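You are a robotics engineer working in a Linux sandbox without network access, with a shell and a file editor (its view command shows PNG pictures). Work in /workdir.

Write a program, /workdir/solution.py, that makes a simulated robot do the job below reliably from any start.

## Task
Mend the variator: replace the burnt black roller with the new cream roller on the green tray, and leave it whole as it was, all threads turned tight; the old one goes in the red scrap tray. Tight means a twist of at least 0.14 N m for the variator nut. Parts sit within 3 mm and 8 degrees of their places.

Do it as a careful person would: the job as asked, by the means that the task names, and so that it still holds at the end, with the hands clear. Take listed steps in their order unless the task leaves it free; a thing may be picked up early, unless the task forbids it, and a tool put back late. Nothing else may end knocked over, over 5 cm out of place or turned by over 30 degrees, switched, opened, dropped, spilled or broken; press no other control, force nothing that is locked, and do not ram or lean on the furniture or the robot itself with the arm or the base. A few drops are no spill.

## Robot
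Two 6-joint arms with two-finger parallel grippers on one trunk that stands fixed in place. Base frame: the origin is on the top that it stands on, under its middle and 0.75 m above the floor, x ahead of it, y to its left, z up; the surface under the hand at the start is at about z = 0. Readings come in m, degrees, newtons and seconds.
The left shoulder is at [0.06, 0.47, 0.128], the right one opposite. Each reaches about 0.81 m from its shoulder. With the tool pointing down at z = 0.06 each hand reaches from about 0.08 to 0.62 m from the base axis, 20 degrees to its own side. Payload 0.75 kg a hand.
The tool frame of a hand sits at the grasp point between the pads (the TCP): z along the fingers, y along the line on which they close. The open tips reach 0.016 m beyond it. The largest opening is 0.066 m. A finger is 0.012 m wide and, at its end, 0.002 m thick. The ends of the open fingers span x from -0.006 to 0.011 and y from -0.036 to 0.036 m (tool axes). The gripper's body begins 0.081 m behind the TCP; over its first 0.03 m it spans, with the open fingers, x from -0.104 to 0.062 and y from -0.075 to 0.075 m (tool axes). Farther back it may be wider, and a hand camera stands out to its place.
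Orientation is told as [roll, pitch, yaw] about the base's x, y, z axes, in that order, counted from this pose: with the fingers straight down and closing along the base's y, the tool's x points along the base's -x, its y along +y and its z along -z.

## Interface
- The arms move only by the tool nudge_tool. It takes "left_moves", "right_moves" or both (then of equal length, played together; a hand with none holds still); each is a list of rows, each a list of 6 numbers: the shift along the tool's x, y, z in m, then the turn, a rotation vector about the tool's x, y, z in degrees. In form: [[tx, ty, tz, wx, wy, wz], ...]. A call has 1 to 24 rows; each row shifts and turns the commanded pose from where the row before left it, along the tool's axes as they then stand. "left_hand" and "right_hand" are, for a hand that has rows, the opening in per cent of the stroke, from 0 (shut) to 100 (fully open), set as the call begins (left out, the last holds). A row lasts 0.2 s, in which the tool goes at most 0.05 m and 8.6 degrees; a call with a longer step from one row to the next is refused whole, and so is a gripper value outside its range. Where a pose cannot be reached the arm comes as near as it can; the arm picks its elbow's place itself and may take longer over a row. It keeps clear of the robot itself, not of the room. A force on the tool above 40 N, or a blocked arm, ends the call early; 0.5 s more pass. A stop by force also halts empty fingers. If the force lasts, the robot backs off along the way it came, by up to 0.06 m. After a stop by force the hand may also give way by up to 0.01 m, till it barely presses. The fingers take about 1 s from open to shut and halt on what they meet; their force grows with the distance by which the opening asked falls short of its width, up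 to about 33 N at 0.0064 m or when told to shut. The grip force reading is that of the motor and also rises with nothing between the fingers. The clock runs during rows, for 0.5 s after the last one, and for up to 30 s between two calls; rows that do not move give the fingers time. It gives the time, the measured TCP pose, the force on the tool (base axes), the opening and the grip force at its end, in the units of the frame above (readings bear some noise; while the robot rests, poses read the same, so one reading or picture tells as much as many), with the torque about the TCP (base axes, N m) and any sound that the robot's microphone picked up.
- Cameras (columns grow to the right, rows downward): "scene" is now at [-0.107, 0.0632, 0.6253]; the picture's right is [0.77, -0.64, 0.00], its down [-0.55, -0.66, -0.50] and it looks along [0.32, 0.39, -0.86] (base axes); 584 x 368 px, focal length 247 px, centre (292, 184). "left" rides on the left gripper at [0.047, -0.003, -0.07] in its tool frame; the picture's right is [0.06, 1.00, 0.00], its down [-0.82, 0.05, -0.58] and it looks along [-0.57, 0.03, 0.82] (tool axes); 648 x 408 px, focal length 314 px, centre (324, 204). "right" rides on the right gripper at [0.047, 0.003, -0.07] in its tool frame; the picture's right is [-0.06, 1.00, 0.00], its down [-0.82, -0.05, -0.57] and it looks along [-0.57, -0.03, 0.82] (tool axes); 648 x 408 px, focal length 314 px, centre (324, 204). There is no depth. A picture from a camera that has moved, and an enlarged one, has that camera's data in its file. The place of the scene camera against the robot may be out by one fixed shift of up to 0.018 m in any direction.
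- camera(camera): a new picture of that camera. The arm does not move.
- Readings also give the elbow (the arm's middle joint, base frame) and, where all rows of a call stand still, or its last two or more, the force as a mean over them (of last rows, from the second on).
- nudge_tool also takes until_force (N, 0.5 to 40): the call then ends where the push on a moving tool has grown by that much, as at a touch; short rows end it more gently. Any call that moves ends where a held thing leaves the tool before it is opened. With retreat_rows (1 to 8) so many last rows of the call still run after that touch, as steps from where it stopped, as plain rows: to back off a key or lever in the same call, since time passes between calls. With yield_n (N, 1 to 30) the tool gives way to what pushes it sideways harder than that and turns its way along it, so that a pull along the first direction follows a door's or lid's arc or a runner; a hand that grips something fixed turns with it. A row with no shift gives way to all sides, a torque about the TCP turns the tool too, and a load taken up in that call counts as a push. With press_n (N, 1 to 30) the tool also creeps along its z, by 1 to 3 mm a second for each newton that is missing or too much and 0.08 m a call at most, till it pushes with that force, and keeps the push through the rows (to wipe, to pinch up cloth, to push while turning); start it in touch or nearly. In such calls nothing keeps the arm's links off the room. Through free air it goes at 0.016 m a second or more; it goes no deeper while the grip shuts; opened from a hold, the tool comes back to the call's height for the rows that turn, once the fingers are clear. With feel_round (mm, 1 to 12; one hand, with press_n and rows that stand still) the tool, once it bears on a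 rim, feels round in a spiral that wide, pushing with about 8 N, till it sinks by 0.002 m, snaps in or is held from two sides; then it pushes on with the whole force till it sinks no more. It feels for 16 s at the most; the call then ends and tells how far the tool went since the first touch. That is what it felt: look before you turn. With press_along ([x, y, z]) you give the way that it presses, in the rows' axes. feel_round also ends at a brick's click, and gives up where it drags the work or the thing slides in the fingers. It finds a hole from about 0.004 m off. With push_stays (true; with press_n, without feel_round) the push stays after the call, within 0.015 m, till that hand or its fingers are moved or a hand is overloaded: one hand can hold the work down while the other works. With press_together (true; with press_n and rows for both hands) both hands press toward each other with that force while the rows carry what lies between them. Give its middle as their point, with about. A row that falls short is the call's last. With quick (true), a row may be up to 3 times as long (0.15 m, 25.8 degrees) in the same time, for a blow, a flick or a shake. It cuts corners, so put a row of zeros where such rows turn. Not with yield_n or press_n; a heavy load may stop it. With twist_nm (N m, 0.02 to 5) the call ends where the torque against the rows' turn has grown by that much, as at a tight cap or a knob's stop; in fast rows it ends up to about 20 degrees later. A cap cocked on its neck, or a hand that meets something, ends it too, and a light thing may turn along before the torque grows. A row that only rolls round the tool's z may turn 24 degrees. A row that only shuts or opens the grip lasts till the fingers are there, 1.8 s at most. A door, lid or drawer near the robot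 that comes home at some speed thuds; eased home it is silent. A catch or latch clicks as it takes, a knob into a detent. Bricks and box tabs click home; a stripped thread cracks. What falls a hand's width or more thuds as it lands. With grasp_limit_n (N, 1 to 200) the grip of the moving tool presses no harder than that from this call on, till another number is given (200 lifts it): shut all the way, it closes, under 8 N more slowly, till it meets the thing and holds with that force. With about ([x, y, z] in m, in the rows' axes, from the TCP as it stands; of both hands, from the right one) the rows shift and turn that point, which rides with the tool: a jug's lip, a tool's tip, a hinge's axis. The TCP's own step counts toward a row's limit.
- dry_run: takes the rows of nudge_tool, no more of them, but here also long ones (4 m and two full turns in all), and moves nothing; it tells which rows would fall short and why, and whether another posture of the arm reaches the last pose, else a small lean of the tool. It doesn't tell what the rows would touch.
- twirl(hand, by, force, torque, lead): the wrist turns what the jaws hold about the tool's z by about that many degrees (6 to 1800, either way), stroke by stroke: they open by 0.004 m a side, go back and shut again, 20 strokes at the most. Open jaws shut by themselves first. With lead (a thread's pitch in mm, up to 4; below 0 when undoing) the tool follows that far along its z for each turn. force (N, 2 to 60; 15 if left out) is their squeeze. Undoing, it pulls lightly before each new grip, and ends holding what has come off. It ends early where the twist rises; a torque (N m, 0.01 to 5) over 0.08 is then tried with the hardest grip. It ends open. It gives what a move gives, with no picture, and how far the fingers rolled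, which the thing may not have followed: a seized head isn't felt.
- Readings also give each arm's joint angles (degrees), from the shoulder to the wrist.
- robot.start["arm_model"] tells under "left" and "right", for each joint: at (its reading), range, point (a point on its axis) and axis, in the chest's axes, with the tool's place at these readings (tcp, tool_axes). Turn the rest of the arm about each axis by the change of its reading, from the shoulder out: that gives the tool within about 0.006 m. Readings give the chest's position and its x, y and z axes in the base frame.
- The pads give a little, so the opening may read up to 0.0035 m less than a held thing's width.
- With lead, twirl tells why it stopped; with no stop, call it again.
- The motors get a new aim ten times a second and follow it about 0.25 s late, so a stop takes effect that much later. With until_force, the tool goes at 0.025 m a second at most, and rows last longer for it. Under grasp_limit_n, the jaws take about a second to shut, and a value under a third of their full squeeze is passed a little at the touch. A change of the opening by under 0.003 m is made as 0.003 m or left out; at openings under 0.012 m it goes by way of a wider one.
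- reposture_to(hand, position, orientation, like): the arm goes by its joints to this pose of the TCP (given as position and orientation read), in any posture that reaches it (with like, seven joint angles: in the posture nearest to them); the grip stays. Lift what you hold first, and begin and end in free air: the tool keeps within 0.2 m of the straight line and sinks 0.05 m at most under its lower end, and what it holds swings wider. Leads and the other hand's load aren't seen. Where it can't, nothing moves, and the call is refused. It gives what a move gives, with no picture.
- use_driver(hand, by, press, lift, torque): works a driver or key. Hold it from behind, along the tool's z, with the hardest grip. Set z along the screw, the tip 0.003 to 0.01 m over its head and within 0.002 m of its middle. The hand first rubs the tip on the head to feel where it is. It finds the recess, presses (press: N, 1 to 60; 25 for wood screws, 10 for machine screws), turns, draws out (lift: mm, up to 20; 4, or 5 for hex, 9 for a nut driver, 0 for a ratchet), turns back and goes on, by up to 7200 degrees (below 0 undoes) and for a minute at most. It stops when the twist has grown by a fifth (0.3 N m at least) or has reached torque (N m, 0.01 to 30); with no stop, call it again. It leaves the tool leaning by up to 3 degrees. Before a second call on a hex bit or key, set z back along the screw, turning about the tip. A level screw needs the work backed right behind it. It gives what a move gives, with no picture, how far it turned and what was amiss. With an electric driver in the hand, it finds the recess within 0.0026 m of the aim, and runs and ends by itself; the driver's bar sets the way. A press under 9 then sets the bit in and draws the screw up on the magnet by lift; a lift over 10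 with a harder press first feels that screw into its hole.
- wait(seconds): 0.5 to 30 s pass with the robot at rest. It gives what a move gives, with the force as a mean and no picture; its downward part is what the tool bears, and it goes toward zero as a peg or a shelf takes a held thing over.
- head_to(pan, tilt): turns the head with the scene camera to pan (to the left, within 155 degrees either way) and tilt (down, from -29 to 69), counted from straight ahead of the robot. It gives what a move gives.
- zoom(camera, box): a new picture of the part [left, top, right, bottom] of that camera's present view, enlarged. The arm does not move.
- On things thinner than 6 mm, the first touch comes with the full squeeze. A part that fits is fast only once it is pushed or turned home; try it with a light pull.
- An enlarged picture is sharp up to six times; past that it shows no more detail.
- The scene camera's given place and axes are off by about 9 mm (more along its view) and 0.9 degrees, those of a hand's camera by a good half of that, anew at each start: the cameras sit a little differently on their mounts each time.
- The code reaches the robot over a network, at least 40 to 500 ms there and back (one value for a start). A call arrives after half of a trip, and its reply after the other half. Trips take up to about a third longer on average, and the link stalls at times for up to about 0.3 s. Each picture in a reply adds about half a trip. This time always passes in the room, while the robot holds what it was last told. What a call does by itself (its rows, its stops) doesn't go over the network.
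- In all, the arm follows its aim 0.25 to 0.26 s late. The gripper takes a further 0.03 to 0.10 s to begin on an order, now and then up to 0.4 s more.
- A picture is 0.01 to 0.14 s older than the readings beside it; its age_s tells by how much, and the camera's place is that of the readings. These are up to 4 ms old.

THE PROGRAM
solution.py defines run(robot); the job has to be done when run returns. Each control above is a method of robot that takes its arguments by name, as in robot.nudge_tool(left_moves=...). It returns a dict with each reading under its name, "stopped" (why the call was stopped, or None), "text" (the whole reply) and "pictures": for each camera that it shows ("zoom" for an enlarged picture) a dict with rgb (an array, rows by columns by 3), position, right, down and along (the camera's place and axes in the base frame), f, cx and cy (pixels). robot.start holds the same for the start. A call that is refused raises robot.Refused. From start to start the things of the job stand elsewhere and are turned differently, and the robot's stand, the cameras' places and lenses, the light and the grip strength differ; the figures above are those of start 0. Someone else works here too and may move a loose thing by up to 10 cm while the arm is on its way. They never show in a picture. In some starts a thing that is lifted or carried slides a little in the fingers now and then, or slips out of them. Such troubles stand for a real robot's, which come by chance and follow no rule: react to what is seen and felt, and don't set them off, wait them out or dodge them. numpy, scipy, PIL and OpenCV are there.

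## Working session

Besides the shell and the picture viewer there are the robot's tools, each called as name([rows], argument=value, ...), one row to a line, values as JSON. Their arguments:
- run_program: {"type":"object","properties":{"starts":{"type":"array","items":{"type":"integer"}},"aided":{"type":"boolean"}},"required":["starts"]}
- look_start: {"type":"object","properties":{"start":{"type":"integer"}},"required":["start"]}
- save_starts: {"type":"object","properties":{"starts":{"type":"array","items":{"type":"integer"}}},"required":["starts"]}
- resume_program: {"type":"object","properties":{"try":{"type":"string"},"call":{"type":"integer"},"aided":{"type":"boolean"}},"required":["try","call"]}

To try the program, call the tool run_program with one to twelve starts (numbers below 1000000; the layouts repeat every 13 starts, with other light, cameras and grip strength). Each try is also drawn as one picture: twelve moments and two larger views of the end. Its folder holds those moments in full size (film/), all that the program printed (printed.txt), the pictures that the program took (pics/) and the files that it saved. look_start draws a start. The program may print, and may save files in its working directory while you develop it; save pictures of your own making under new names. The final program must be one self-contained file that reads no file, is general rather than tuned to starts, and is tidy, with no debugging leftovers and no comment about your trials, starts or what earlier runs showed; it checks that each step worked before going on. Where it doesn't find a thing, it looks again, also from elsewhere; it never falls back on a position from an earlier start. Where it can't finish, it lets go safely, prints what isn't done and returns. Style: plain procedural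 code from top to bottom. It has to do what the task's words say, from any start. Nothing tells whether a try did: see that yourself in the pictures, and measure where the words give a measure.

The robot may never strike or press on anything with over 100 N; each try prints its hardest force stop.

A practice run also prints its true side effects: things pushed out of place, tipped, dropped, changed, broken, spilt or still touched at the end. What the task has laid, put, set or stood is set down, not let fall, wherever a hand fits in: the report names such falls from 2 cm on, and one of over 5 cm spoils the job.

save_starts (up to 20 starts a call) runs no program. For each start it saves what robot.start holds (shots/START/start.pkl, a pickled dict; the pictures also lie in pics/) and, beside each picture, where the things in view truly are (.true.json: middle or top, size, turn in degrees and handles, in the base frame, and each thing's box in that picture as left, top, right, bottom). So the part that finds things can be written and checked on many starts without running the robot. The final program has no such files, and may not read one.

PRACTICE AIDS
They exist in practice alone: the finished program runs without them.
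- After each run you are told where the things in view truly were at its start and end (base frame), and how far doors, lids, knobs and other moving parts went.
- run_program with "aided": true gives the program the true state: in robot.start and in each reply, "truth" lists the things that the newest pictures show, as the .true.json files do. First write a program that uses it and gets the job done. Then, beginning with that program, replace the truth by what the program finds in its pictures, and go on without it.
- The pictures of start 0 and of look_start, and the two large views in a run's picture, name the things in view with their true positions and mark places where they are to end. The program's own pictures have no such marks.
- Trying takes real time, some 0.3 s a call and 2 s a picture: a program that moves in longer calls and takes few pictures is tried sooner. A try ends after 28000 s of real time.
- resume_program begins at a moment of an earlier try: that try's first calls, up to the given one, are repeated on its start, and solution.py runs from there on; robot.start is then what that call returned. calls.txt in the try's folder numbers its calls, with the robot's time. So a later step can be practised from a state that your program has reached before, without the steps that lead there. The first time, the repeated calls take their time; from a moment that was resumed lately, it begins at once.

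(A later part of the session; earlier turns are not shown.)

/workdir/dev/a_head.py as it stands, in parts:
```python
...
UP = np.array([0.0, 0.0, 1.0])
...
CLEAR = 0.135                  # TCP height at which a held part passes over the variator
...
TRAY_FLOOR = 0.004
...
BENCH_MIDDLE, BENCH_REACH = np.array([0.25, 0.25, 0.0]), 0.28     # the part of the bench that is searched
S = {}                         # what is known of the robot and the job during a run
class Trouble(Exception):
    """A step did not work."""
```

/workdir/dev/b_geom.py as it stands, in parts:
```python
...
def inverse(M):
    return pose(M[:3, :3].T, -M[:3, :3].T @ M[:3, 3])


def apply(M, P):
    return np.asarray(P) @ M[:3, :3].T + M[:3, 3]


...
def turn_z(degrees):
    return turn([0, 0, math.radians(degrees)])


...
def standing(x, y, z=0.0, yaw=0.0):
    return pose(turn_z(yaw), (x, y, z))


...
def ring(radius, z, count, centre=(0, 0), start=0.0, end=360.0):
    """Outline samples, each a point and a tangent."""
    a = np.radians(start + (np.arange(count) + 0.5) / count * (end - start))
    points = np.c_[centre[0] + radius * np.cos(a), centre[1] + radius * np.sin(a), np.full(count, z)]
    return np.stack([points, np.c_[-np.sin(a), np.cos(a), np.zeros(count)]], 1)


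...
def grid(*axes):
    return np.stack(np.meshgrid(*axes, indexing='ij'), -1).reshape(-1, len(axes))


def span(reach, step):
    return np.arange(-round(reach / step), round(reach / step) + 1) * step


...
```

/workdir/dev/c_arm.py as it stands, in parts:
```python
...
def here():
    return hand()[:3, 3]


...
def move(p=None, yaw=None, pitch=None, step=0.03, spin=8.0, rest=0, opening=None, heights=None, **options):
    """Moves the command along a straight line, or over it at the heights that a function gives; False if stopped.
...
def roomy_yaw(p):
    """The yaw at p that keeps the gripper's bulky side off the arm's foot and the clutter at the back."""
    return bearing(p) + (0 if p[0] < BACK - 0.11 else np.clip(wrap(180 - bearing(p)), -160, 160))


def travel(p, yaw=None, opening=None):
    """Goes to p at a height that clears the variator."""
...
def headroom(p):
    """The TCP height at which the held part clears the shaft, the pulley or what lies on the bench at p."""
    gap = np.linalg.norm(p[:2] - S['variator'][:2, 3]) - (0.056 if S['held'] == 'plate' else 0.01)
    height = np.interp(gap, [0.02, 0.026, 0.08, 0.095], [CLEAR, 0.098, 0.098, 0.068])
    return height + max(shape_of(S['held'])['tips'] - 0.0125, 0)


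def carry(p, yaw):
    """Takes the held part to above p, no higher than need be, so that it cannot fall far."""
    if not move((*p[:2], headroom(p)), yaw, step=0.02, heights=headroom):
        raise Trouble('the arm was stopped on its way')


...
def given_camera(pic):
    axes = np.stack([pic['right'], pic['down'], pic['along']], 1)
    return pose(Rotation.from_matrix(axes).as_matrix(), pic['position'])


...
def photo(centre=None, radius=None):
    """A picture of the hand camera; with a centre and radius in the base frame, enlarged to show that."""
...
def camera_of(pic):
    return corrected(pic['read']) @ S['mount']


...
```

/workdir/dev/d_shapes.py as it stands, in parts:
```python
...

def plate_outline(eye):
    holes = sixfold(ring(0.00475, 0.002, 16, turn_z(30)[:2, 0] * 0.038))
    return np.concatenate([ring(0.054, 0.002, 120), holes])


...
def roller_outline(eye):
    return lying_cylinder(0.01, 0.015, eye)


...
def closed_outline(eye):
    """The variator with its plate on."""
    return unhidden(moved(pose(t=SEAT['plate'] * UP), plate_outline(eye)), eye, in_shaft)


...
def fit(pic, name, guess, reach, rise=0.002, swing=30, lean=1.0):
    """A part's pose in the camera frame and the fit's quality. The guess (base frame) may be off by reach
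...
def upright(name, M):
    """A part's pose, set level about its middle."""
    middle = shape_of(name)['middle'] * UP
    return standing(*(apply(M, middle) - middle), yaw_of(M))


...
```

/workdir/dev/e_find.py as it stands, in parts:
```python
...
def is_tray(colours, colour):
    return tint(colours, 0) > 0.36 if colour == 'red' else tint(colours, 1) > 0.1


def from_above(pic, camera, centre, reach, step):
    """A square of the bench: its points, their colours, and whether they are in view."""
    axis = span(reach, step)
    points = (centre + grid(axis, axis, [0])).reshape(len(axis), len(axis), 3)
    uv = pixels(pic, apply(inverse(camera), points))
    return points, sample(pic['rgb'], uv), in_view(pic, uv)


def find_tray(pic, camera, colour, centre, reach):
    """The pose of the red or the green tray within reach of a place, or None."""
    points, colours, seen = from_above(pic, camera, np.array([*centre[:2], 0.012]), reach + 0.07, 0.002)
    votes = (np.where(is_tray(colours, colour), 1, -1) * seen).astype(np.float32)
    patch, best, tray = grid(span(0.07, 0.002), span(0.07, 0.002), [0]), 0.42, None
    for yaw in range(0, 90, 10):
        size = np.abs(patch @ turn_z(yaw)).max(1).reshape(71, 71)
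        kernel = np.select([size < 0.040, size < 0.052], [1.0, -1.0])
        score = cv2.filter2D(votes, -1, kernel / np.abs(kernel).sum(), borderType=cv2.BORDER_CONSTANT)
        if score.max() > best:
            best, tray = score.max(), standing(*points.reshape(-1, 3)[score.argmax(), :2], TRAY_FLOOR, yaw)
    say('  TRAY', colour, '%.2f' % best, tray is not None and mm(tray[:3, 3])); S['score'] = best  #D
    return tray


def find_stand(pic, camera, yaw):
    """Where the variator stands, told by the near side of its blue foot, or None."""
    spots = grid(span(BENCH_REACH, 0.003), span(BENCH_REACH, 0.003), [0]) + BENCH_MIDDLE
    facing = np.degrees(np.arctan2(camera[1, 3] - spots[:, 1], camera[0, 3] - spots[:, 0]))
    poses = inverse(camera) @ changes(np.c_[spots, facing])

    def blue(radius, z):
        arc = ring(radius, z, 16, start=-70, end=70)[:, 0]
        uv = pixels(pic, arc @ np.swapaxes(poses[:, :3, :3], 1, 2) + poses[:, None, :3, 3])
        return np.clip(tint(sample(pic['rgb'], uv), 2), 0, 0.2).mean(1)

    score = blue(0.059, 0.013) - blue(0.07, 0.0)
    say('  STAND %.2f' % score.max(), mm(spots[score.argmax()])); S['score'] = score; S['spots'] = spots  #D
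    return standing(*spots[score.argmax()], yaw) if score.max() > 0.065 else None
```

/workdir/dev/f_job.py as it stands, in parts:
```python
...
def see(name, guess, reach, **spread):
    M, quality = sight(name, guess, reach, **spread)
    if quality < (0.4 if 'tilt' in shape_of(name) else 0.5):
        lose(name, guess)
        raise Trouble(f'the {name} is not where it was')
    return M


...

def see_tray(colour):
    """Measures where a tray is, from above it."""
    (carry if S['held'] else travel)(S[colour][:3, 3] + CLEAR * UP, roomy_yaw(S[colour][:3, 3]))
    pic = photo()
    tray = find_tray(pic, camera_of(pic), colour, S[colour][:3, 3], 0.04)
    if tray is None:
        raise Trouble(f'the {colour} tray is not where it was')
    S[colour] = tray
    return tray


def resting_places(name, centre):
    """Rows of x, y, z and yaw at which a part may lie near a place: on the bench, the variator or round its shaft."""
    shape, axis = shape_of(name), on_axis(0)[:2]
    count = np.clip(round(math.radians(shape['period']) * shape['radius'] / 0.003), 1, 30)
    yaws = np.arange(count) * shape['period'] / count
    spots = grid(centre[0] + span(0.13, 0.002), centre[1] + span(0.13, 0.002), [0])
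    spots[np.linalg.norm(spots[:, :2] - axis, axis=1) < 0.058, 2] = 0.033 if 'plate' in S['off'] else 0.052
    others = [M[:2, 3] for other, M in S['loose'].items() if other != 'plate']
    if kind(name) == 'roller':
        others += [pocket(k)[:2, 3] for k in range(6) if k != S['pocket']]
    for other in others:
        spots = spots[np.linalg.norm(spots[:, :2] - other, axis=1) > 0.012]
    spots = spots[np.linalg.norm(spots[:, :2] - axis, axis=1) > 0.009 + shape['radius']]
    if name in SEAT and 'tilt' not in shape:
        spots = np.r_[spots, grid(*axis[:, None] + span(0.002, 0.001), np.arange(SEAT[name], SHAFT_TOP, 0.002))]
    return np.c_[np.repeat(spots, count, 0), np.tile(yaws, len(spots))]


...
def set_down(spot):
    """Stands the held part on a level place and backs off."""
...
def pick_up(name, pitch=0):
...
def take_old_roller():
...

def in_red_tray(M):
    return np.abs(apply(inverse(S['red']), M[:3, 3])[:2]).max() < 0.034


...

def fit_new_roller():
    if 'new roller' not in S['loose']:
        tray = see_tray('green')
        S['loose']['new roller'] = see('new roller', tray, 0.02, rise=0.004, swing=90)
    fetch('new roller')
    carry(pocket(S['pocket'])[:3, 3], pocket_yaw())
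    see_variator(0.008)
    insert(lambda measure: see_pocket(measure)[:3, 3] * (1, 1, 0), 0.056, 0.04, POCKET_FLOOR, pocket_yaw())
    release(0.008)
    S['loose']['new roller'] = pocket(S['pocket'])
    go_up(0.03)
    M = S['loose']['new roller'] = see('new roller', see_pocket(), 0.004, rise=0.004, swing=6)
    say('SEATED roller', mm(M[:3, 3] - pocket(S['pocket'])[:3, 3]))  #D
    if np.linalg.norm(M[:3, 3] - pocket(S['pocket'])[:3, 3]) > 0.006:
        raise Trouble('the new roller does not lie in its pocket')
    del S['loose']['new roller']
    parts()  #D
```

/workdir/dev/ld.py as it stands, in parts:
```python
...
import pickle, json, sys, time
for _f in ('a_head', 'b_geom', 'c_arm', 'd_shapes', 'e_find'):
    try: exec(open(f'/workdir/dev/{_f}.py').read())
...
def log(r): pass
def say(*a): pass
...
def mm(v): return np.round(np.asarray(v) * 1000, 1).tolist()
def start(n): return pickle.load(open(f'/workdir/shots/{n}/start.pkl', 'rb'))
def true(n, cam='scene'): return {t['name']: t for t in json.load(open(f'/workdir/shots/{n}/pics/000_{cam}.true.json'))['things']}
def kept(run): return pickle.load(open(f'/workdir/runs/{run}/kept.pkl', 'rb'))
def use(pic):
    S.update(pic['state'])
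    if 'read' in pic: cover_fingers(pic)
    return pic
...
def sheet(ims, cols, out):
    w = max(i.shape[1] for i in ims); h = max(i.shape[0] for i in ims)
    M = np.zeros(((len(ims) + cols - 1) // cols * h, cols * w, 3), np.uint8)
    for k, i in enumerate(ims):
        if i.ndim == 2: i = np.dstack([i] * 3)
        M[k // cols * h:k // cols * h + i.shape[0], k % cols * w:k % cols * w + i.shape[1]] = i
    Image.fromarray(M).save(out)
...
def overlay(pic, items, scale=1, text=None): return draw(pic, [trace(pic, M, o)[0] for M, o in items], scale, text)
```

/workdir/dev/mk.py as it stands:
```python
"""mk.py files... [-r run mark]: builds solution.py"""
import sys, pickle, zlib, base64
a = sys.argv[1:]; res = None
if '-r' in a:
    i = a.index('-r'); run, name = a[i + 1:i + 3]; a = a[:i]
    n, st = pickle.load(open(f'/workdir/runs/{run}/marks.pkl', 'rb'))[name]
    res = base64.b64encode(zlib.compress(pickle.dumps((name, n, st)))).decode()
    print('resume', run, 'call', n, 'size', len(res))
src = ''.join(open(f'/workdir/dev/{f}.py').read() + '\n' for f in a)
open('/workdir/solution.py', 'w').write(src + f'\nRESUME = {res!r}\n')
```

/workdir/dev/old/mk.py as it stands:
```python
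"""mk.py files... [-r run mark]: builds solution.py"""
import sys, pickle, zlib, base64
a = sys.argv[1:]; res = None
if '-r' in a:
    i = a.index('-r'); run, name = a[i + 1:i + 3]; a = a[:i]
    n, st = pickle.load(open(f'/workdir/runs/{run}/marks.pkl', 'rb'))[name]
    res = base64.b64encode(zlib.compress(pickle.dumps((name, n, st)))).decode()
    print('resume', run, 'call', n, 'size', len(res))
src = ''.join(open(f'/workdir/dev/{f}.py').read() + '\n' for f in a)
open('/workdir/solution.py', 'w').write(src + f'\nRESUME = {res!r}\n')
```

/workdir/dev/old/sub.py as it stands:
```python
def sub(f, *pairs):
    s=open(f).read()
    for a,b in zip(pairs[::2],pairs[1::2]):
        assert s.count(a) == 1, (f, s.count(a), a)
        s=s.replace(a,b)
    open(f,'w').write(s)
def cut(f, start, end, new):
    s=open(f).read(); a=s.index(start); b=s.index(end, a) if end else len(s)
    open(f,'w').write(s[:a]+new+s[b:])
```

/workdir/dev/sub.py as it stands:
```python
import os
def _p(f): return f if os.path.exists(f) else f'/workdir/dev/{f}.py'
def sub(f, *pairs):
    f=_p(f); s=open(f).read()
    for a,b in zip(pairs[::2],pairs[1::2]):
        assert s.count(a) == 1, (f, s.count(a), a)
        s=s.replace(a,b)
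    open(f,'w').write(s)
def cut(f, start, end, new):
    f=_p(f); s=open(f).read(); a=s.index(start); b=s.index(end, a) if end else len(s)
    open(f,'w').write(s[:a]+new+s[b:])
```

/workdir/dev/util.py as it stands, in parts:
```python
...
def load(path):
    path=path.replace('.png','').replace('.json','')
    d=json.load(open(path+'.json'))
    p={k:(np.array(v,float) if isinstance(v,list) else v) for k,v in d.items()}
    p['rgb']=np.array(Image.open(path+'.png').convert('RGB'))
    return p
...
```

View /tmp/s.png

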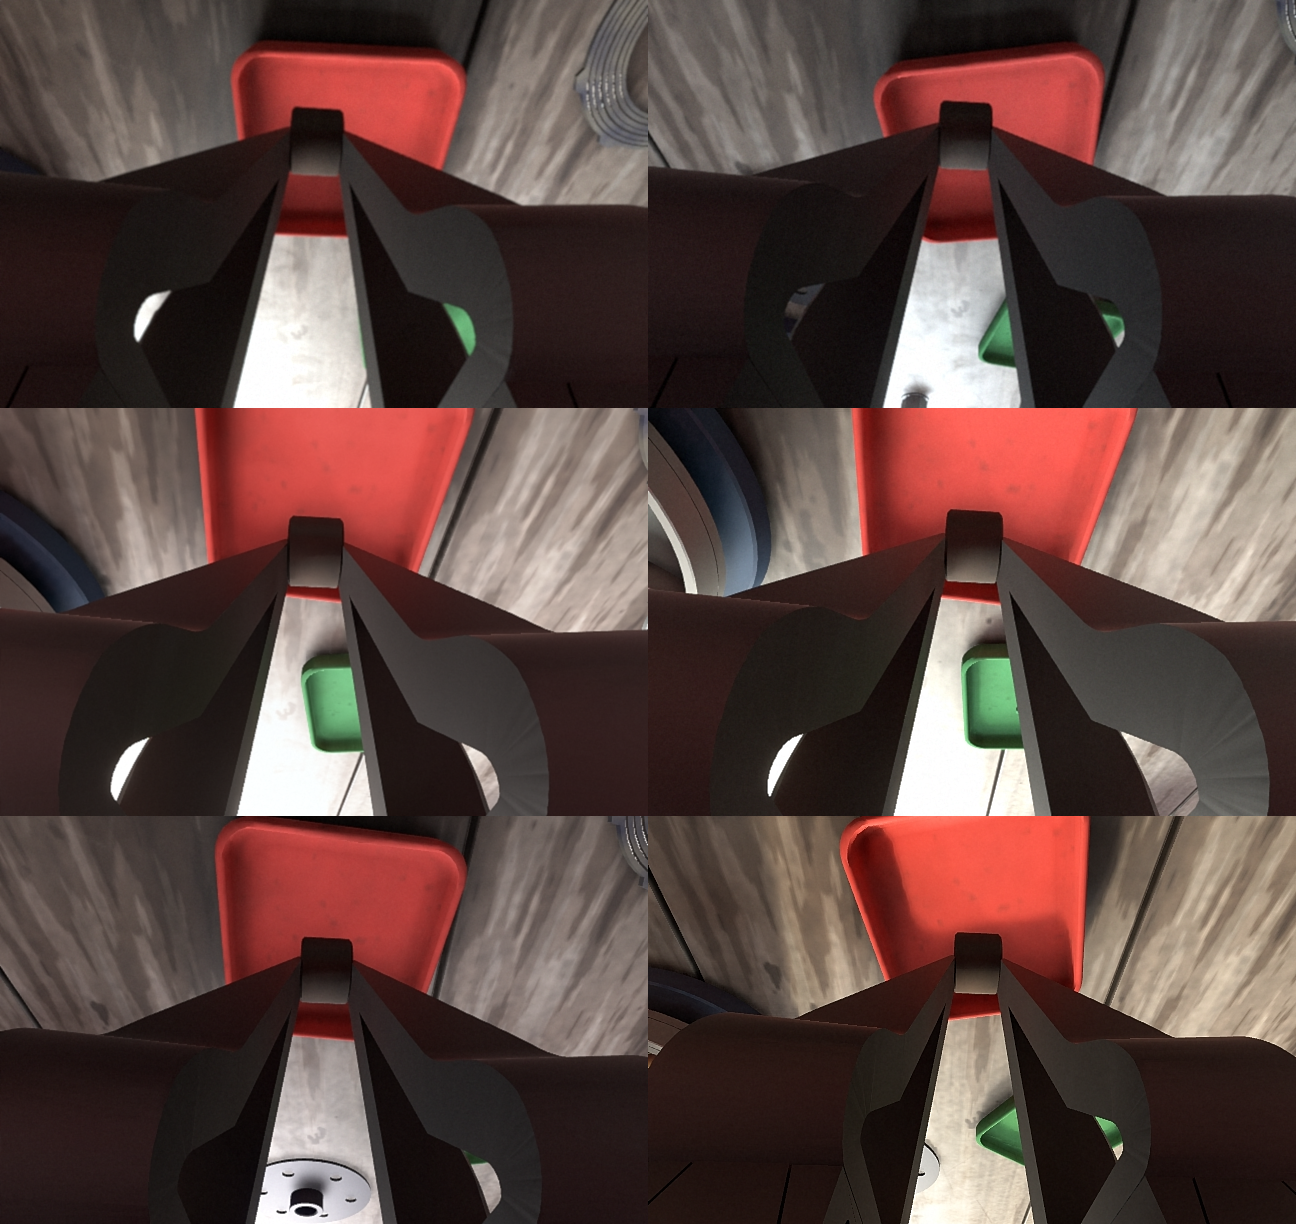

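```bash
cd /workdir; dev/L 034_start44 260 'MARK put on the ramp' 'ramp plate!1' | grep -v -e '^PIC' -e CANDI | sed 's/TRUTH pulley.*ramp/ramp/; s/; spacer.*//; s/; nut.*//' | tail -n +10 | head -48; dev/L 034_start40 200 'MARK fit the new' 'FOUND'| grep -v -e '^PIC' -e CANDI -e TRUTH | head -20; dev/L 034_start38 200 | grep -B7 -A3 '^#9[01] '
```

```text
#252 t=299.6 at [286.2,425.3,76.3] sl [-0.5,-0.2,-1.3] y-11.2/-0.3 l0.4 F [-0.2,-0.8,0.8] Tz 0.0 w 0.0398 0.1
FIT plate [286.0,425.0,0.1] off [0.2,-0.2,-0.6] y42.5 l0.3 q 0.77
#254 t=301.6 at [288.7,424.7,38.7] sl [0.7,-0.4,0.4] y-11.3/-0.0 l0.3 F [0.2,0.4,1.7] Tz -0.01 w 0.0398 0.1
FIT plate [286.1,425.5,-0.0] off [0.1,0.5,-0.1] y42.7 l0.3 q 0.74
#256 t=302.9 at [290.1,424.7,30.7] sl [-0.2,-0.4,-0.4] y-11.3/-0.3 l0.3 F [1.1,-0.4,2.2] Tz -0.03 w 0.0398 0.1
#257 t=303.6 at [289.1,425.1,25.6] sl [0.4,-0.7,-0.2] y-11.3/-0.3 l0.3 F [1.5,-0.5,1.5] Tz -0.05 w 0.0398 0.0
#258 t=304.4 at [289.5,425.0,23.1] sl [0.3,-0.9,0.0] y-11.3/-0.3 l0.5 F [0.8,0.4,1.7] Tz -0.03 w 0.0398 0.0
#259 t=305.2 at [289.9,425.0,20.8] sl [-0.1,-1.0,0.3] y-11.3/-0.3 l0.4 F [0.3,-0.1,2.0] Tz -0.05 w 0.0398 0.0
#260 t=307.1 at [290.1,424.4,20.5] sl [-0.3,-0.4,0.6] y-11.3/-0.1 l0.3 F [0.7,-0.4,7.8] Tz -0.05 w 0.0273 33.5
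ramp plate [286.0,427.0,7.0] -19.0 0
#261 t=308.9 at [284.1,424.9,38.7] sl [5.7,-0.9,7.8] y-11.3/0.3 l1.8 F [-0.6,0.9,-4.0] Tz -0.02 w 0.0273 32.8
FIT plate [279.2,425.8,18.4] off [-0.2,-0.1,0.0] y42.9 l0.6 q 0.82
IN HAND plate [4.2,0.2,20.5] -> [4.4,0.0,20.5] l1.2
ramp plate [279.0,428.0,26.0] -19.0 1
#263 t=312.1 at [220.4,309.2,129.2] sl [69.4,114.8,-82.7] y-11.3/-34.2 l1.0 F [-1.5,2.4,-0.3] Tz 0.0 w 0.0 25.2 stopped in row 11 (left hand): the held thing left the tool; the commanded pose is now the measured one
AFRESH
#264 t=312.9 at [219.8,309.8,126.3] sl [0.6,-0.6,2.9] y-45.5/-0.1 l0.9 F [3.1,-2.4,1.4] Tz 0.0 w 0.0 25.6
TROUBLE put on the ramp plate the plate slipped out of the fingers
ramp plate [236.0,424.0,14.0] -51.0 8
MARK put on the ramp plate!0 266
#267 t=314.6 at [219.7,309.9,126.0] sl [0.7,-0.7,3.2] y-45.5/-0.1 l0.9 F [2.1,-2.5,1.4] Tz -0.01 w 0.0079 0.0
#268 t=315.8 at [217.8,311.7,133.4] sl [2.6,-2.5,7.6] y-45.5/-0.1 l1.5 F [0.4,0.4,-2.7] Tz 0.02 w 0.0079 0.1
#269 t=317.2 at [217.4,311.5,134.2] sl [3.0,-2.3,6.8] y-105.1/0.3 l1.4 F [0.5,-0.7,-1.3] Tz 0.0 w 0.0079 0.1
#270 t=318.6 at [216.1,314.9,172.9] sl [0.4,-1.7,7.1] y-135.1/0.1 l1.4 F [-0.3,1.0,-2.4] Tz -0.01 w 0.066 0.1
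FIT plate [223.3,307.9,59.0] off [2.7,2.3,9.0] y41.8 l0.2 q 0.56
FIT plate [280.5,278.7,-0.3] off [0.4,-0.2,-0.3] y25.9 l0.7 q 0.20
FIT plate [215.3,360.5,-6.0] off [3.2,-4.4,-6.0] y25.9 l0.5 q 0.18
FIT plate [292.2,296.0,-1.8] off [0.1,1.1,-1.8] y-79.0 l1.2 q 0.22
FIT plate [285.1,310.7,-3.9] off [3.0,5.8,-3.9] y-170.3 l1.3 q 0.26
FIT plate [150.9,219.8,7.3] off [0.8,0.9,7.3] y-25.7 l1.4 q 0.22
FIT plate [150.6,219.6,1.2] off [0.5,0.7,1.2] y12.0 l0.9 q 0.21
FIT plate [113.0,273.2,-1.6] off [-1.1,0.3,-1.6] y47.6 l1.6 q 0.23
FIT plate [291.8,295.2,-2.9] off [-2.3,4.3,-2.9] y-89.1 l1.8 q 0.21
FIT plate [150.5,223.4,-2.3] off [-1.6,0.5,-2.3] y-24.0 l2.3 q 0.22
FIT plate [293.0,301.9,10.3] off [-1.1,7.0,10.3] y-119.7 l0.3 q 0.21
FIT plate [114.8,272.9,-7.7] off [-1.3,-4.0,-7.7] y0.9 l1.3 q 0.24
FOUND plate plate [223.3,307.9,59.0] y42 q 0.56
TRUTH pulley [224.0,309.0,45.0] -53.0 0; cream roller [245.0,281.0,40.0] -53.0 89; cream roller [259.0,314.0,40.0] 7.0 89; cream roller [238.0,342.0,40.0] 67.0 90; cream roller [202.0,337.0,40.0] 127.0 90; cream roller [189.0,304.0,40.0] -173.0 89; cream rolle
#284 t=332.2 at [216.7,314.2,175.7] sl [-0.2,-1.0,4.3] y-75.1/-0.1 l0.9 F [1.3,-0.6,-0.3] Tz 0.0 w 0.066 0.0
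#285 t=333.6 at [223.5,307.9,134.9] sl [-0.2,0.0,0.1] y-44.8/-0.2 l0.4 F [0.6,-0.8,2.3] Tz -0.03 w 0.04 0.1
#286 t=334.4 at [223.9,307.6,125.5] sl [-0.6,0.3,-0.5] y-44.8/-0.1 l0.1 F [0.3,-0.7,1.7] Tz 0.02 w 0.04 0.0
FIT plate [217.5,308.9,54.3] off [-5.7,0.9,-4.6] y34.4 l0.4 q 0.51
#288 t=336.4 at [220.8,306.7,93.3] sl [-0.8,-0.3,0.1] y-45.7/0.2 l0.2 F [0.0,-0.1,2.1] Tz 0.0 w 0.04 0.1
FIT plate [218.0,309.0,51.3] off [0.5,0.2,-3.0] y34.7 l0.1 q 0.51
#290 t=337.8 at [219.5,307.1,82.6] sl [0.2,-0.9,0.3] y-45.7/0.1 l0.2 F [0.9,-0.5,1.8] Tz 0.01 w 0.04 0.1
#291 t=338.8 at [220.0,306.8,76.7] sl [0.3,-0.9,1.1] y-45.7/0.1 l0.2 F [0.8,-0.1,2.1] Tz -0.01 w 0.04 0.1
#292 t=339.6 at [220.1,306.4,75.3] sl [0.5,-0.7,0.3] y-45.7/0.1 l0.2 F [-0.4,0.5,2.0] Tz -0.02 w 0.04 0.0
#293 t=340.3 at [219.7,306.7,73.2] sl [1.1,-0.9,0.4] y-45.7/0.0 l0.2 F [0.4,-0.4,1.6] Tz -0.04 w 0.04 0.2
MARK fit the new roller 200
AFRESH
#202 t=311.7 at [354.7,156.3,115.2] sl [3.4,-1.9,19.8] y-180.0/-0.2 l2.4 F [-0.3,-0.7,-1.9] Tz 0.02 w 0.0257 0.1
#203 t=313.8 at [356.8,157.2,119.2] sl [1.3,-2.8,15.8] y-76.6/-0.4 l2.2 F [0.4,-0.5,-2.0] Tz 0.02 w 0.0257 0.1
#204 t=315.9 at [205.1,101.2,126.9] sl [0.4,0.4,12.1] y-68.5/-0.2 l2.0 F [2.5,-5.3,0.1] Tz 0.0 w 0.0257 0.1
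TRAY green 0.72 [209.5,107.6,4.0]
FIT new roller [210.0,108.7,3.8] off [0.5,1.1,-0.2] y-21.1 l0.4 q 0.40
TROUBLE fit the new roller the new roller is not where it was
MARK fit the new roller!0 208
#209 t=320.4 at [204.4,101.3,126.2] sl [1.1,0.3,12.8] y-68.5/-0.2 l1.7 F [1.0,-2.7,-0.4] Tz 0.01 w 0.0338 0.0
#210 t=321.5 at [205.1,102.5,126.3] sl [0.4,-0.9,14.7] y-68.5/-0.2 l1.9 F [0.1,-1.9,-1.8] Tz -0.01 w 0.0338 0.1
#211 t=323.1 at [205.2,103.7,127.0] sl [0.3,-2.1,14.0] y-128.5/0.3 l2.1 F [1.1,-2.7,-1.7] Tz 0.04 w 0.0338 0.1
#212 t=324.9 at [209.2,108.7,164.7] sl [0.3,-1.1,15.3] y-157.6/0.2 l2.2 F [-0.4,0.1,-3.6] Tz 0.02 w 0.0659 0.1
FIT new roller [210.5,107.9,4.9] off [1.3,1.2,4.9] y155.9 l2.2 q 0.75
FIT new roller [168.4,90.9,-7.7] off [-2.8,-1.8,-7.7] y82.0 l0.1 q 0.15
FIT new roller [161.4,98.0,9.0] off [4.2,1.3,9.0] y88.0 l0.5 q 0.24
FIT new roller [207.5,107.1,4.9] off [0.3,0.4,4.9] y-0.0 l2.0 q 0.14
FIT new roller [196.8,148.3,2.8] off [1.6,-0.4,2.8] y-0.0 l1.6 q 0.13
FIT new roller [321.6,-26.5,6.8] off [4.4,-5.2,6.8] y-0.0 l2.5 q 0.19
FOUND new roller roller [210.3,107.6,4.9] y156 q 0.75
#85 t=117.5 at [200.3,306.1,103.9] sl [0.2,-0.1,0.4] y-182.4/-0.1 l0.2 F [0.2,0.5,4.7] Tz -0.04 w 0.0211 33.0
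#86 t=121.2 at [200.6,306.5,105.1] sl [-0.1,-0.5,-0.8] y118.6/-0.7 l0.1 F [-4.3,3.6,14.6] Tz -0.02 w 0.0211 33.3
TURNED 301.01016529951767 84.3
#87 t=122.4 at [196.4,306.7,105.2] sl [4.1,-0.7,-0.9] y118.6/-0.4 l1.0 F [-4.4,2.3,2.4] Tz -0.03 w 0.0211 33.2 stopped in row 3 UF
AFRESH
#88 t=123.3 at [196.1,306.7,105.2] sl [0.3,0.0,0.0] y118.1/0.1 l0.2 F [0.8,-0.8,8.2] Tz -0.03 w 0.0211 33.0
#89 t=124.7 at [196.0,306.9,104.9] sl [0.4,-0.2,0.3] y118.1/0.1 l0.2 F [-0.3,1.1,0.9] Tz 0.03 w 0.036 0.1
#90 t=125.5 at [193.0,309.9,119.7] sl [3.4,-3.2,7.5] y118.1/0.1 l1.6 F [0.4,-0.5,-1.8] Tz 0.0 w 0.036 0.1
#91 t=129.1 at [194.5,309.1,122.1] sl [1.9,-2.4,5.1] y-181.9/0.7 l1.3 F [0.5,-0.5,-1.0] Tz 0.03 w 0.036 0.1
PIC 13 #92
FIT closed [196.0,306.6,-0.0] off [-4.7,0.4,-0.0] y18.5 l0.1 q 0.88
NUT [0.1,0.0,84.3] 84.2 size 0.979 aside [0.1] y27.9 q 0.79
```

```bash
cd /workdir; cat > /tmp/a.py <<'E'
import re,glob,numpy as np
for d in sorted(glob.glob('/workdir/runs/034*')+glob.glob('/workdir/runs/029*')):
    L=open(d+'/log.txt').read().split('\n'); s=[]; allz=[]
    for k,l in enumerate(L):
        m=re.match(r'\s+#\d+ .*at \[(.*?)\] slack \[(.*?)\]',l)
        if m and 'stopped' not in l:
            z=float(m[2].split(',')[2]); allz.append(z)
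            if k+3<len(L) and L[k+3].startswith('IN HAND') and z>3: s.append(z)
    print(d[-11:], 'lifts', np.round(s).astype(int), 'max', max(allz))
E
python /tmp/a.py
cat > /tmp/a.py <<'E'
exec(open('/workdir/dev/ld.py').read())
S['lies']={}; S['nut sizes']=[0.987]
K=kept('034_start40'); F=pickle.load(open('/workdir/runs/034_start40/fits.pkl','rb'))
f=[f for f in F if f['name']=='new roller'][0]; pic=use(K[f['pic']]); M=f['M']
sheet([pic['rgb'],overlay(pic,[(M,roller_outline(inverse(M)[:3,3]))])],2,'/tmp/s.png')
E
python /tmp/a.py
```

```text
029_start21 lifts [ 6  6  7  7 15  5  6  8] max 16.7
029_start22 lifts [ 9  9  9  8 15  6  6  8] max 16.2
029_start23 lifts [ 6  5  8  7 13  8  8 10] max 16.3
029_start24 lifts [ 7  8  7  7 17  8 12  9] max 17.6
029_start25 lifts [ 8  8 10  7 15] max 17.8
029_start26 lifts [10 10 12 11 15  7  8  6] max 17.1
029_start27 lifts [10 10 11  9 15  8  6  8 10] max 16.6
029_start28 lifts [10 11 12 10 14  7  8  6] max 18.6
029_start29 lifts [ 8  8  9  7 14  9 11  9] max 17.0
029_start30 lifts [ 8  8 10  9 15  8 10  7] max 17.0
029_start31 lifts [8] max 9.4
029_start32 lifts [ 9  9 12  8 15 10  7  5] max 18.2
034_start33 lifts [10  9 12  9] max 17.0
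034_start34 lifts [ 6  6  8  6  9 10  9] max 17.5
034_start35 lifts [10  9 10  9  7  6  6  6] max 16.6
034_start36 lifts [ 7  6  7  7 10 15  8  8 11] max 17.6
034_start37 lifts [ 6  7  8  7 16 11  6  7] max 18.0
034_start38 lifts [ 7  8  9  7 14  7 10  6] max 18.0
034_start39 lifts [10 11 12 11  7  8  9] max 17.4
034_start40 lifts [ 9 10 11  9 14  8  6 13] max 19.8
034_start41 lifts [10 11 12  9 14  6  8  8  7] max 19.4
034_start42 lifts [ 6  8  8  7 15  8  8 11  9] max 19.1
034_start43 lifts [ 8  8  9  9 16  9  5 11] max 16.5
034_start44 lifts [ 8  8  9  9 16  8] max 18.7
```

View /tmp/s.png

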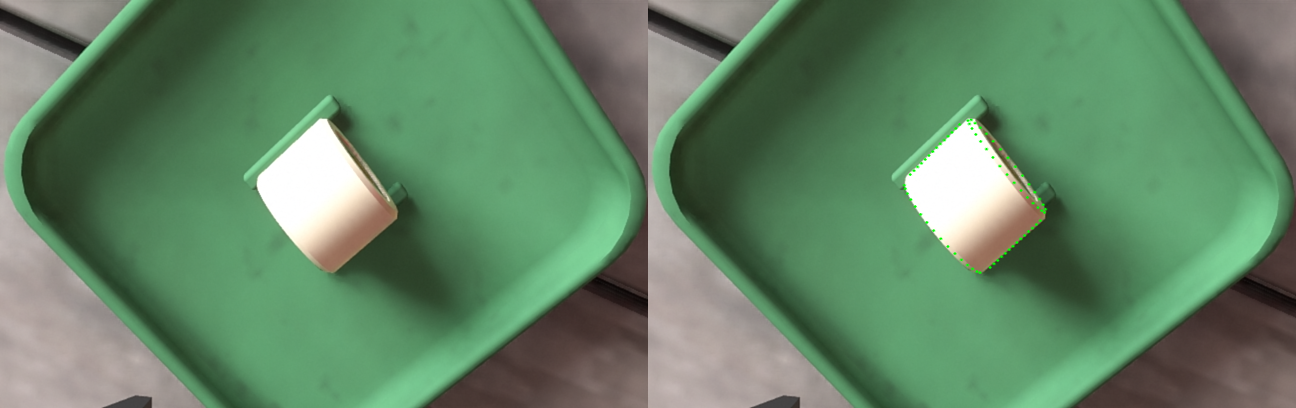

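```bash
cd /workdir; cat > /tmp/e.py <<'E'
exec(open('/workdir/dev/sub.py').read())
cut('e_find', "def find_tray(", "def find_stand(", '''def share(marked, seen, patch):
    """For a patch around each point, how much of its visible part is marked."""
    part, whole = (cv2.filter2D(image.astype(np.float32), -1, patch / patch.sum(), borderType=cv2.BORDER_CONSTANT)
                   for image in (marked & seen, seen))
    return part / (whole + 0.08)


def find_tray(pic, camera, colour, centre, reach):
    """The pose of the red or the green tray within reach of a place, or None."""
    points, colours, seen = from_above(pic, camera, np.array([*centre[:2], 0.012]), reach + 0.07, 0.002)
    coloured = is_tray(colours, colour)
    patch, best, tray = grid(span(0.07, 0.002), span(0.07, 0.002), [0]), 0.42, None
    for yaw in range(0, 90, 10):
        size = np.abs(patch @ turn_z(yaw)).max(1).reshape(71, 71)
        score = share(coloured, seen, size < 0.04) * share(~coloured, seen, (size > 0.04) & (size < 0.052))
        if score.max() > best:
            best, tray = score.max(), standing(*points.reshape(-1, 3)[score.argmax(), :2], TRAY_FLOOR, yaw)
    say('  TRAY', colour, '%.2f' % best, tray is not None and mm(tray[:3, 3])); S['score'] = best  #D
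    return tray


''')
sub('c_arm', "[CLEAR, 0.098, 0.098, 0.068])", "[0.128, 0.09, 0.09, 0.06])",
"""    if not move((*p[:2], headroom(p)), yaw, step=0.02, heights=headroom):""",
"""    sag = np.clip(S['goal'][2] - here()[2], 0.007, 0.02)
    if not move((*p[:2], headroom(p) + sag), yaw, step=0.02, heights=lambda point: headroom(point) + sag):""")
cut('f_job', "def in_red_tray(", "def fit_new_roller(", '''def in_red_tray(M, margin=0.0):
    return np.abs(apply(inverse(S['red']), M[:3, 3])[:2]).max() < 0.034 + margin


def scrap_old_roller():
    """Also serves as the check that the roller lies in the tray."""
    see_tray('red')
    if 'old roller' not in S['off']:
        take_old_roller()
    else:
        if in_red_tray(S['loose']['old roller'], 0.01):
            S['loose']['old roller'] = see('old roller', S['loose']['old roller'], 0.012, rise=0.004)
            if in_red_tray(S['loose']['old roller']):
                return
        pick_up('old roller')
    set_down(see_tray('red')[:3, 3] - (0.004, 0, 0))


''')
sub('d_shapes', "def plate_outline(eye):", "def plate_outline(eye, rim=66):", "ring(0.054, 0.002, 120), holes", "ring(0.054, 0.002, rim), holes", "UP), plate_outline(eye)), eye", "UP), plate_outline(eye, 120)), eye")
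E
python /tmp/e.py; cat > dev/t15.py <<'E'
exec(open('/workdir/dev/ld.py').read())
import glob,re,collections
R=collections.defaultdict(list)
def rec(key,M,t,off=0):
    R[key].append((S['score'], *( (M[:2,3]-t[:2]-off)*1000 if M is not None else (np.nan,np.nan))))
for n in range(0,53,2):
    p=start(n)['pictures']['scene']; T=true(n)
    for col,t in (('red',T['scrap'].get('centre') or T['scrap']['top']),('green',T['cream roller']['centre'])):
        rec('scene '+col,find_tray(p,given_camera(p),col,BENCH_MIDDLE,BENCH_REACH),np.array(t))
for d in sorted(glob.glob('/workdir/runs/034*')+glob.glob('/workdir/runs/029*')):
    K=kept(d.split('/')[-1]); L=open(d+'/log.txt').read().split('\n'); n=int(d.split('start')[1]); T=true(n%13)
    for k,l in enumerate(L):
        if l.startswith('  TRAY') and 'PIC' in L[k-1]:
            p=K[int(L[k-1].split()[1])]
            if 'read' not in p: continue
            use(p); col=l.split()[1]; t=np.array((T['scrap'].get('centre') or T['scrap']['top']) if col=='red' else T['cream roller']['centre'])
            rec(col+(' low' if p['read'][2,3]<0.09 else ' high'),find_tray(p,camera_of(p),col,p['read'][:3,3],0.04),t)
            find_tray(p,camera_of(p),'red' if col=='green' else 'green',p['read'][:3,3],0.04); R['false'].append((S['score'],0,0))
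for k,v in R.items():
    v=np.array(v); print(k,len(v),'score',np.round(np.percentile(v[:,0],[0,10,50,100]),2),'err mean',np.round(np.nanmean(v[:,1:],0),1),'max',np.round(np.nanmax(np.abs(v[:,1:]),0),1))
E
python dev/t15.py
cat > dev/t16.py <<'E'
exec(open('/workdir/dev/ld.py').read())
import glob
S['lies']={}; S['nut sizes']=[0.987]
out=[]
for d in sorted(glob.glob('/workdir/runs/034*')):
    K=kept(d.split('/')[-1]); F=pickle.load(open(d+'/fits.pkl','rb'))
    for f in F:
        if f['name']=='plate' and f['q']>0.45:
            p=use(K[f['pic']]); M,q=fit(p,'plate',upright('plate',camera_of(p)@f['M']),0.004,0.004,6,2.0)
            out.append((f['q'],q,np.linalg.norm((camera_of(p)@M)[:2,3]-(camera_of(p)@f['M'])[:2,3])*1000))
            if q<0.62: print(d[-7:],f['pic'],np.round(out[-1],2))
out=np.array(out); print(len(out),np.round(np.percentile(out,[0,10,50,90,100],axis=0),2))
E
python dev/t16.py
```

```text
start33 22 [0.61 0.59 0.01]
start36 23 [0.64 0.62 0.03]
start42 48 [0.52 0.44 0.07]
start42 49 [0.61 0.61 0.03]
start42 51 [0.49 0.24 1.51]
start44 48 [0.56 0.46 0.03]
start44 60 [0.51 0.41 0.13]
start44 61 [0.51 0.42 0.2 ]
start44 67 [0.49 0.42 0.15]
start44 71 [0.56 0.43 0.06]
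start44 83 [0.54 0.44 0.19]
start44 84 [0.55 0.44 0.21]
start44 90 [0.49 0.41 0.05]
76 [[0.49 0.24 0.01]
 [0.56 0.44 0.01]
 [0.76 0.72 0.02]
 [0.82 0.81 0.08]
 [0.87 0.86 1.51]]Traceback (most recent call last):
  File "/workdir/dev/t15.py", line 8, in <module>
    for col,t in (('red',T['scrap'].get('centre') or T['scrap']['top']),('green',T['cream roller']['centre'])):
                                                                                 ~^^^^^^^^^^^^^^^^
KeyError: 'cream roller'
```

```bash
cd /workdir; python - <<'E'
exec(open('/workdir/dev/ld.py').read())
print([ (k,[x for x in v if x in('centre','top','middle')]) for k,v in true(0).items()][:12])
for n in range(13): print(n,[k for k in true(n) if 'roller' in k or 'tray' in k or k=='scrap'])
E
dev/L 034_start42 200 | grep -e 'PIC 4[89] ' -e 'PIC 5[01] ' -A1
```

```text
[('variator pulley on its stand', ['centre']), ('cream roller', ['centre']), ('ramp plate', ['centre']), ('spacer collar', ['centre']), ('variator nut', ['centre']), ('scrap', ['top']), ('clutch pressure plate', ['centre']), ('cardboard scrap', ['centre']), ('blue flat screwdriver', ['centre']), ('worn brake shoe', ['centre']), ('emery stick', ['centre']), ('gear lever', ['centre'])]
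0 ['cream roller', 'scrap']
1 ['cream roller', 'scrap']
2 ['cream roller', 'scrap']
3 ['cream roller', 'scrap']
4 ['cream roller', 'scrap']
5 ['cream roller', 'scrap']
6 ['cream roller', 'scrap']
7 ['cream roller', 'scrap']
8 ['cream roller', 'scrap']
9 ['cream roller', 'scrap']
10 ['cream roller', 'scrap']
11 ['cream roller', 'scrap']
12 ['cream roller', 'scrap']
PIC 48 #275
FIT plate [160.7,287.3,58.7] off [3.9,5.6,8.7] y50.6 l0.7 q 0.52
--
PIC 49 #276
FIT plate [239.6,364.1,-0.3] off [-0.4,1.1,-0.3] y53.5 l1.0 q 0.61
--
PIC 50 #277
FIT plate [82.3,315.6,0.4] off [0.3,0.6,0.4] y52.6 l1.4 q 0.16
--
PIC 51 #278
FIT plate [239.1,365.2,-0.8] off [-0.9,0.2,-0.8] y143.9 l3.2 q 0.49
```

```bash
cd /workdir; sed -i "s/; T=true(n)$/; T=true(n%13)/" dev/t15.py; python dev/t15.py
```

```text
scene red 27 score [0.48 0.49 0.54 0.64] err mean [ 9.8 -0.6] max [42. 29.]
scene green 27 score [0.53 0.55 0.62 0.73] err mean [ 2.2 -1.3] max [29. 26.]
red high 45 score [0.58 0.6  0.66 0.72] err mean [-1.9 -0.6] max [9.7 8.6]
false 87 score [0.42 0.42 0.42 0.67] err mean [0. 0.] max [0. 0.]
green high 19 score [0.63 0.64 0.66 0.71] err mean [1.  1.1] max [9.2 8.5]
red low 23 score [0.51 0.53 0.54 0.57] err mean [5.6 0.2] max [27.4  9.1]
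```

```bash
cd /workdir; cat > /tmp/e.py <<'E'
exec(open('/workdir/dev/sub.py').read())
cut('e_find', "def share(", "def find_stand(", '''def find_tray(pic, camera, colour, centre, reach):
    """The pose of the red or the green tray within reach of a place, or None."""
    points, colours, seen = from_above(pic, camera, np.array([*centre[:2], 0.012]), reach + 0.07, 0.002)
    votes = (np.where(is_tray(colours, colour), 1, -1) * seen).astype(np.float32)
    patch, best, tray = grid(span(0.07, 0.002), span(0.07, 0.002), [0]), 0.0, None
    for yaw in range(0, 90, 10):
        size = np.abs(patch @ turn_z(yaw)).max(1).reshape(71, 71)
        kernel = np.select([size < 0.040, size < 0.052], [1.0, -1.0])
        score = cv2.filter2D(votes, -1, kernel / np.abs(kernel).sum(), borderType=cv2.BORDER_CONSTANT)
        if score.max() > best:
            best, tray = score.max(), standing(*points.reshape(-1, 3)[score.argmax(), :2], TRAY_FLOOR, yaw)
    say('  TRAY', colour, '%.2f' % best, tray is not None and mm(tray[:3, 3])); S['score'] = best  #D
    return tray if best > 0.28 else None


''')
E
python /tmp/e.py; sed -i 's/\[0,10,50,100\]/[0,10,50,90,100]/' dev/t15.py; python dev/t15.py
```

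```text
scene red 27 score [0.61 0.62 0.67 0.71 0.73] err mean [8.4 0. ] max [38. 33.]
scene green 27 score [0.64 0.66 0.72 0.81 0.84] err mean [ 2.1 -1.1] max [28. 26.]
red high 45 score [0.48 0.62 0.69 0.77 0.82] err mean [-2.1 -0.8] max [ 9.7 10.6]
false 87 score [0.11 0.13 0.18 0.4  0.45] err mean [0. 0.] max [0. 0.]
green high 19 score [0.59 0.66 0.7  0.72 0.75] err mean [1.1 0.9] max [9.2 8.5]
red low 23 score [0.39 0.4  0.41 0.45 0.49] err mean [4.2 0.1] max [14.8 11.1]
```

```bash
cd /workdir; cat > /tmp/e.py <<'E'
exec(open('/workdir/dev/sub.py').read())
cut('f_job', "def see_tray(", "def resting_places(", '''def see_tray(colour):
    """Measures where a tray is, from right above it."""
    for _ in range(3):
        p = S[colour][:3, 3]
        if S['held']:
            carry(p, roomy_yaw(p))
        else:
            travel(p + CLEAR * UP, roomy_yaw(p), 0.045)
        pic = photo()
        tray = find_tray(pic, camera_of(pic), colour, p, 0.04)
        if tray is None:
            break
        S[colour] = tray
        if np.linalg.norm(tray[:3, 3] - p) < 0.025:
            return tray
    raise Trouble(f'the {colour} tray is not where it was')


''')
E
python /tmp/e.py; sed -i "s/^CHANCE = .*/CHANCE = dict({'nut': 0.3, 'collar': 0.4, 'plate': 0.3, 'old roller': 0.6, 'new roller': 0.6})/" dev/x10.py; python dev/mk.py a_head b_geom c_arm d_shapes e_find f_job h_run dbg z_dev x10
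```

```text
(no output)
```

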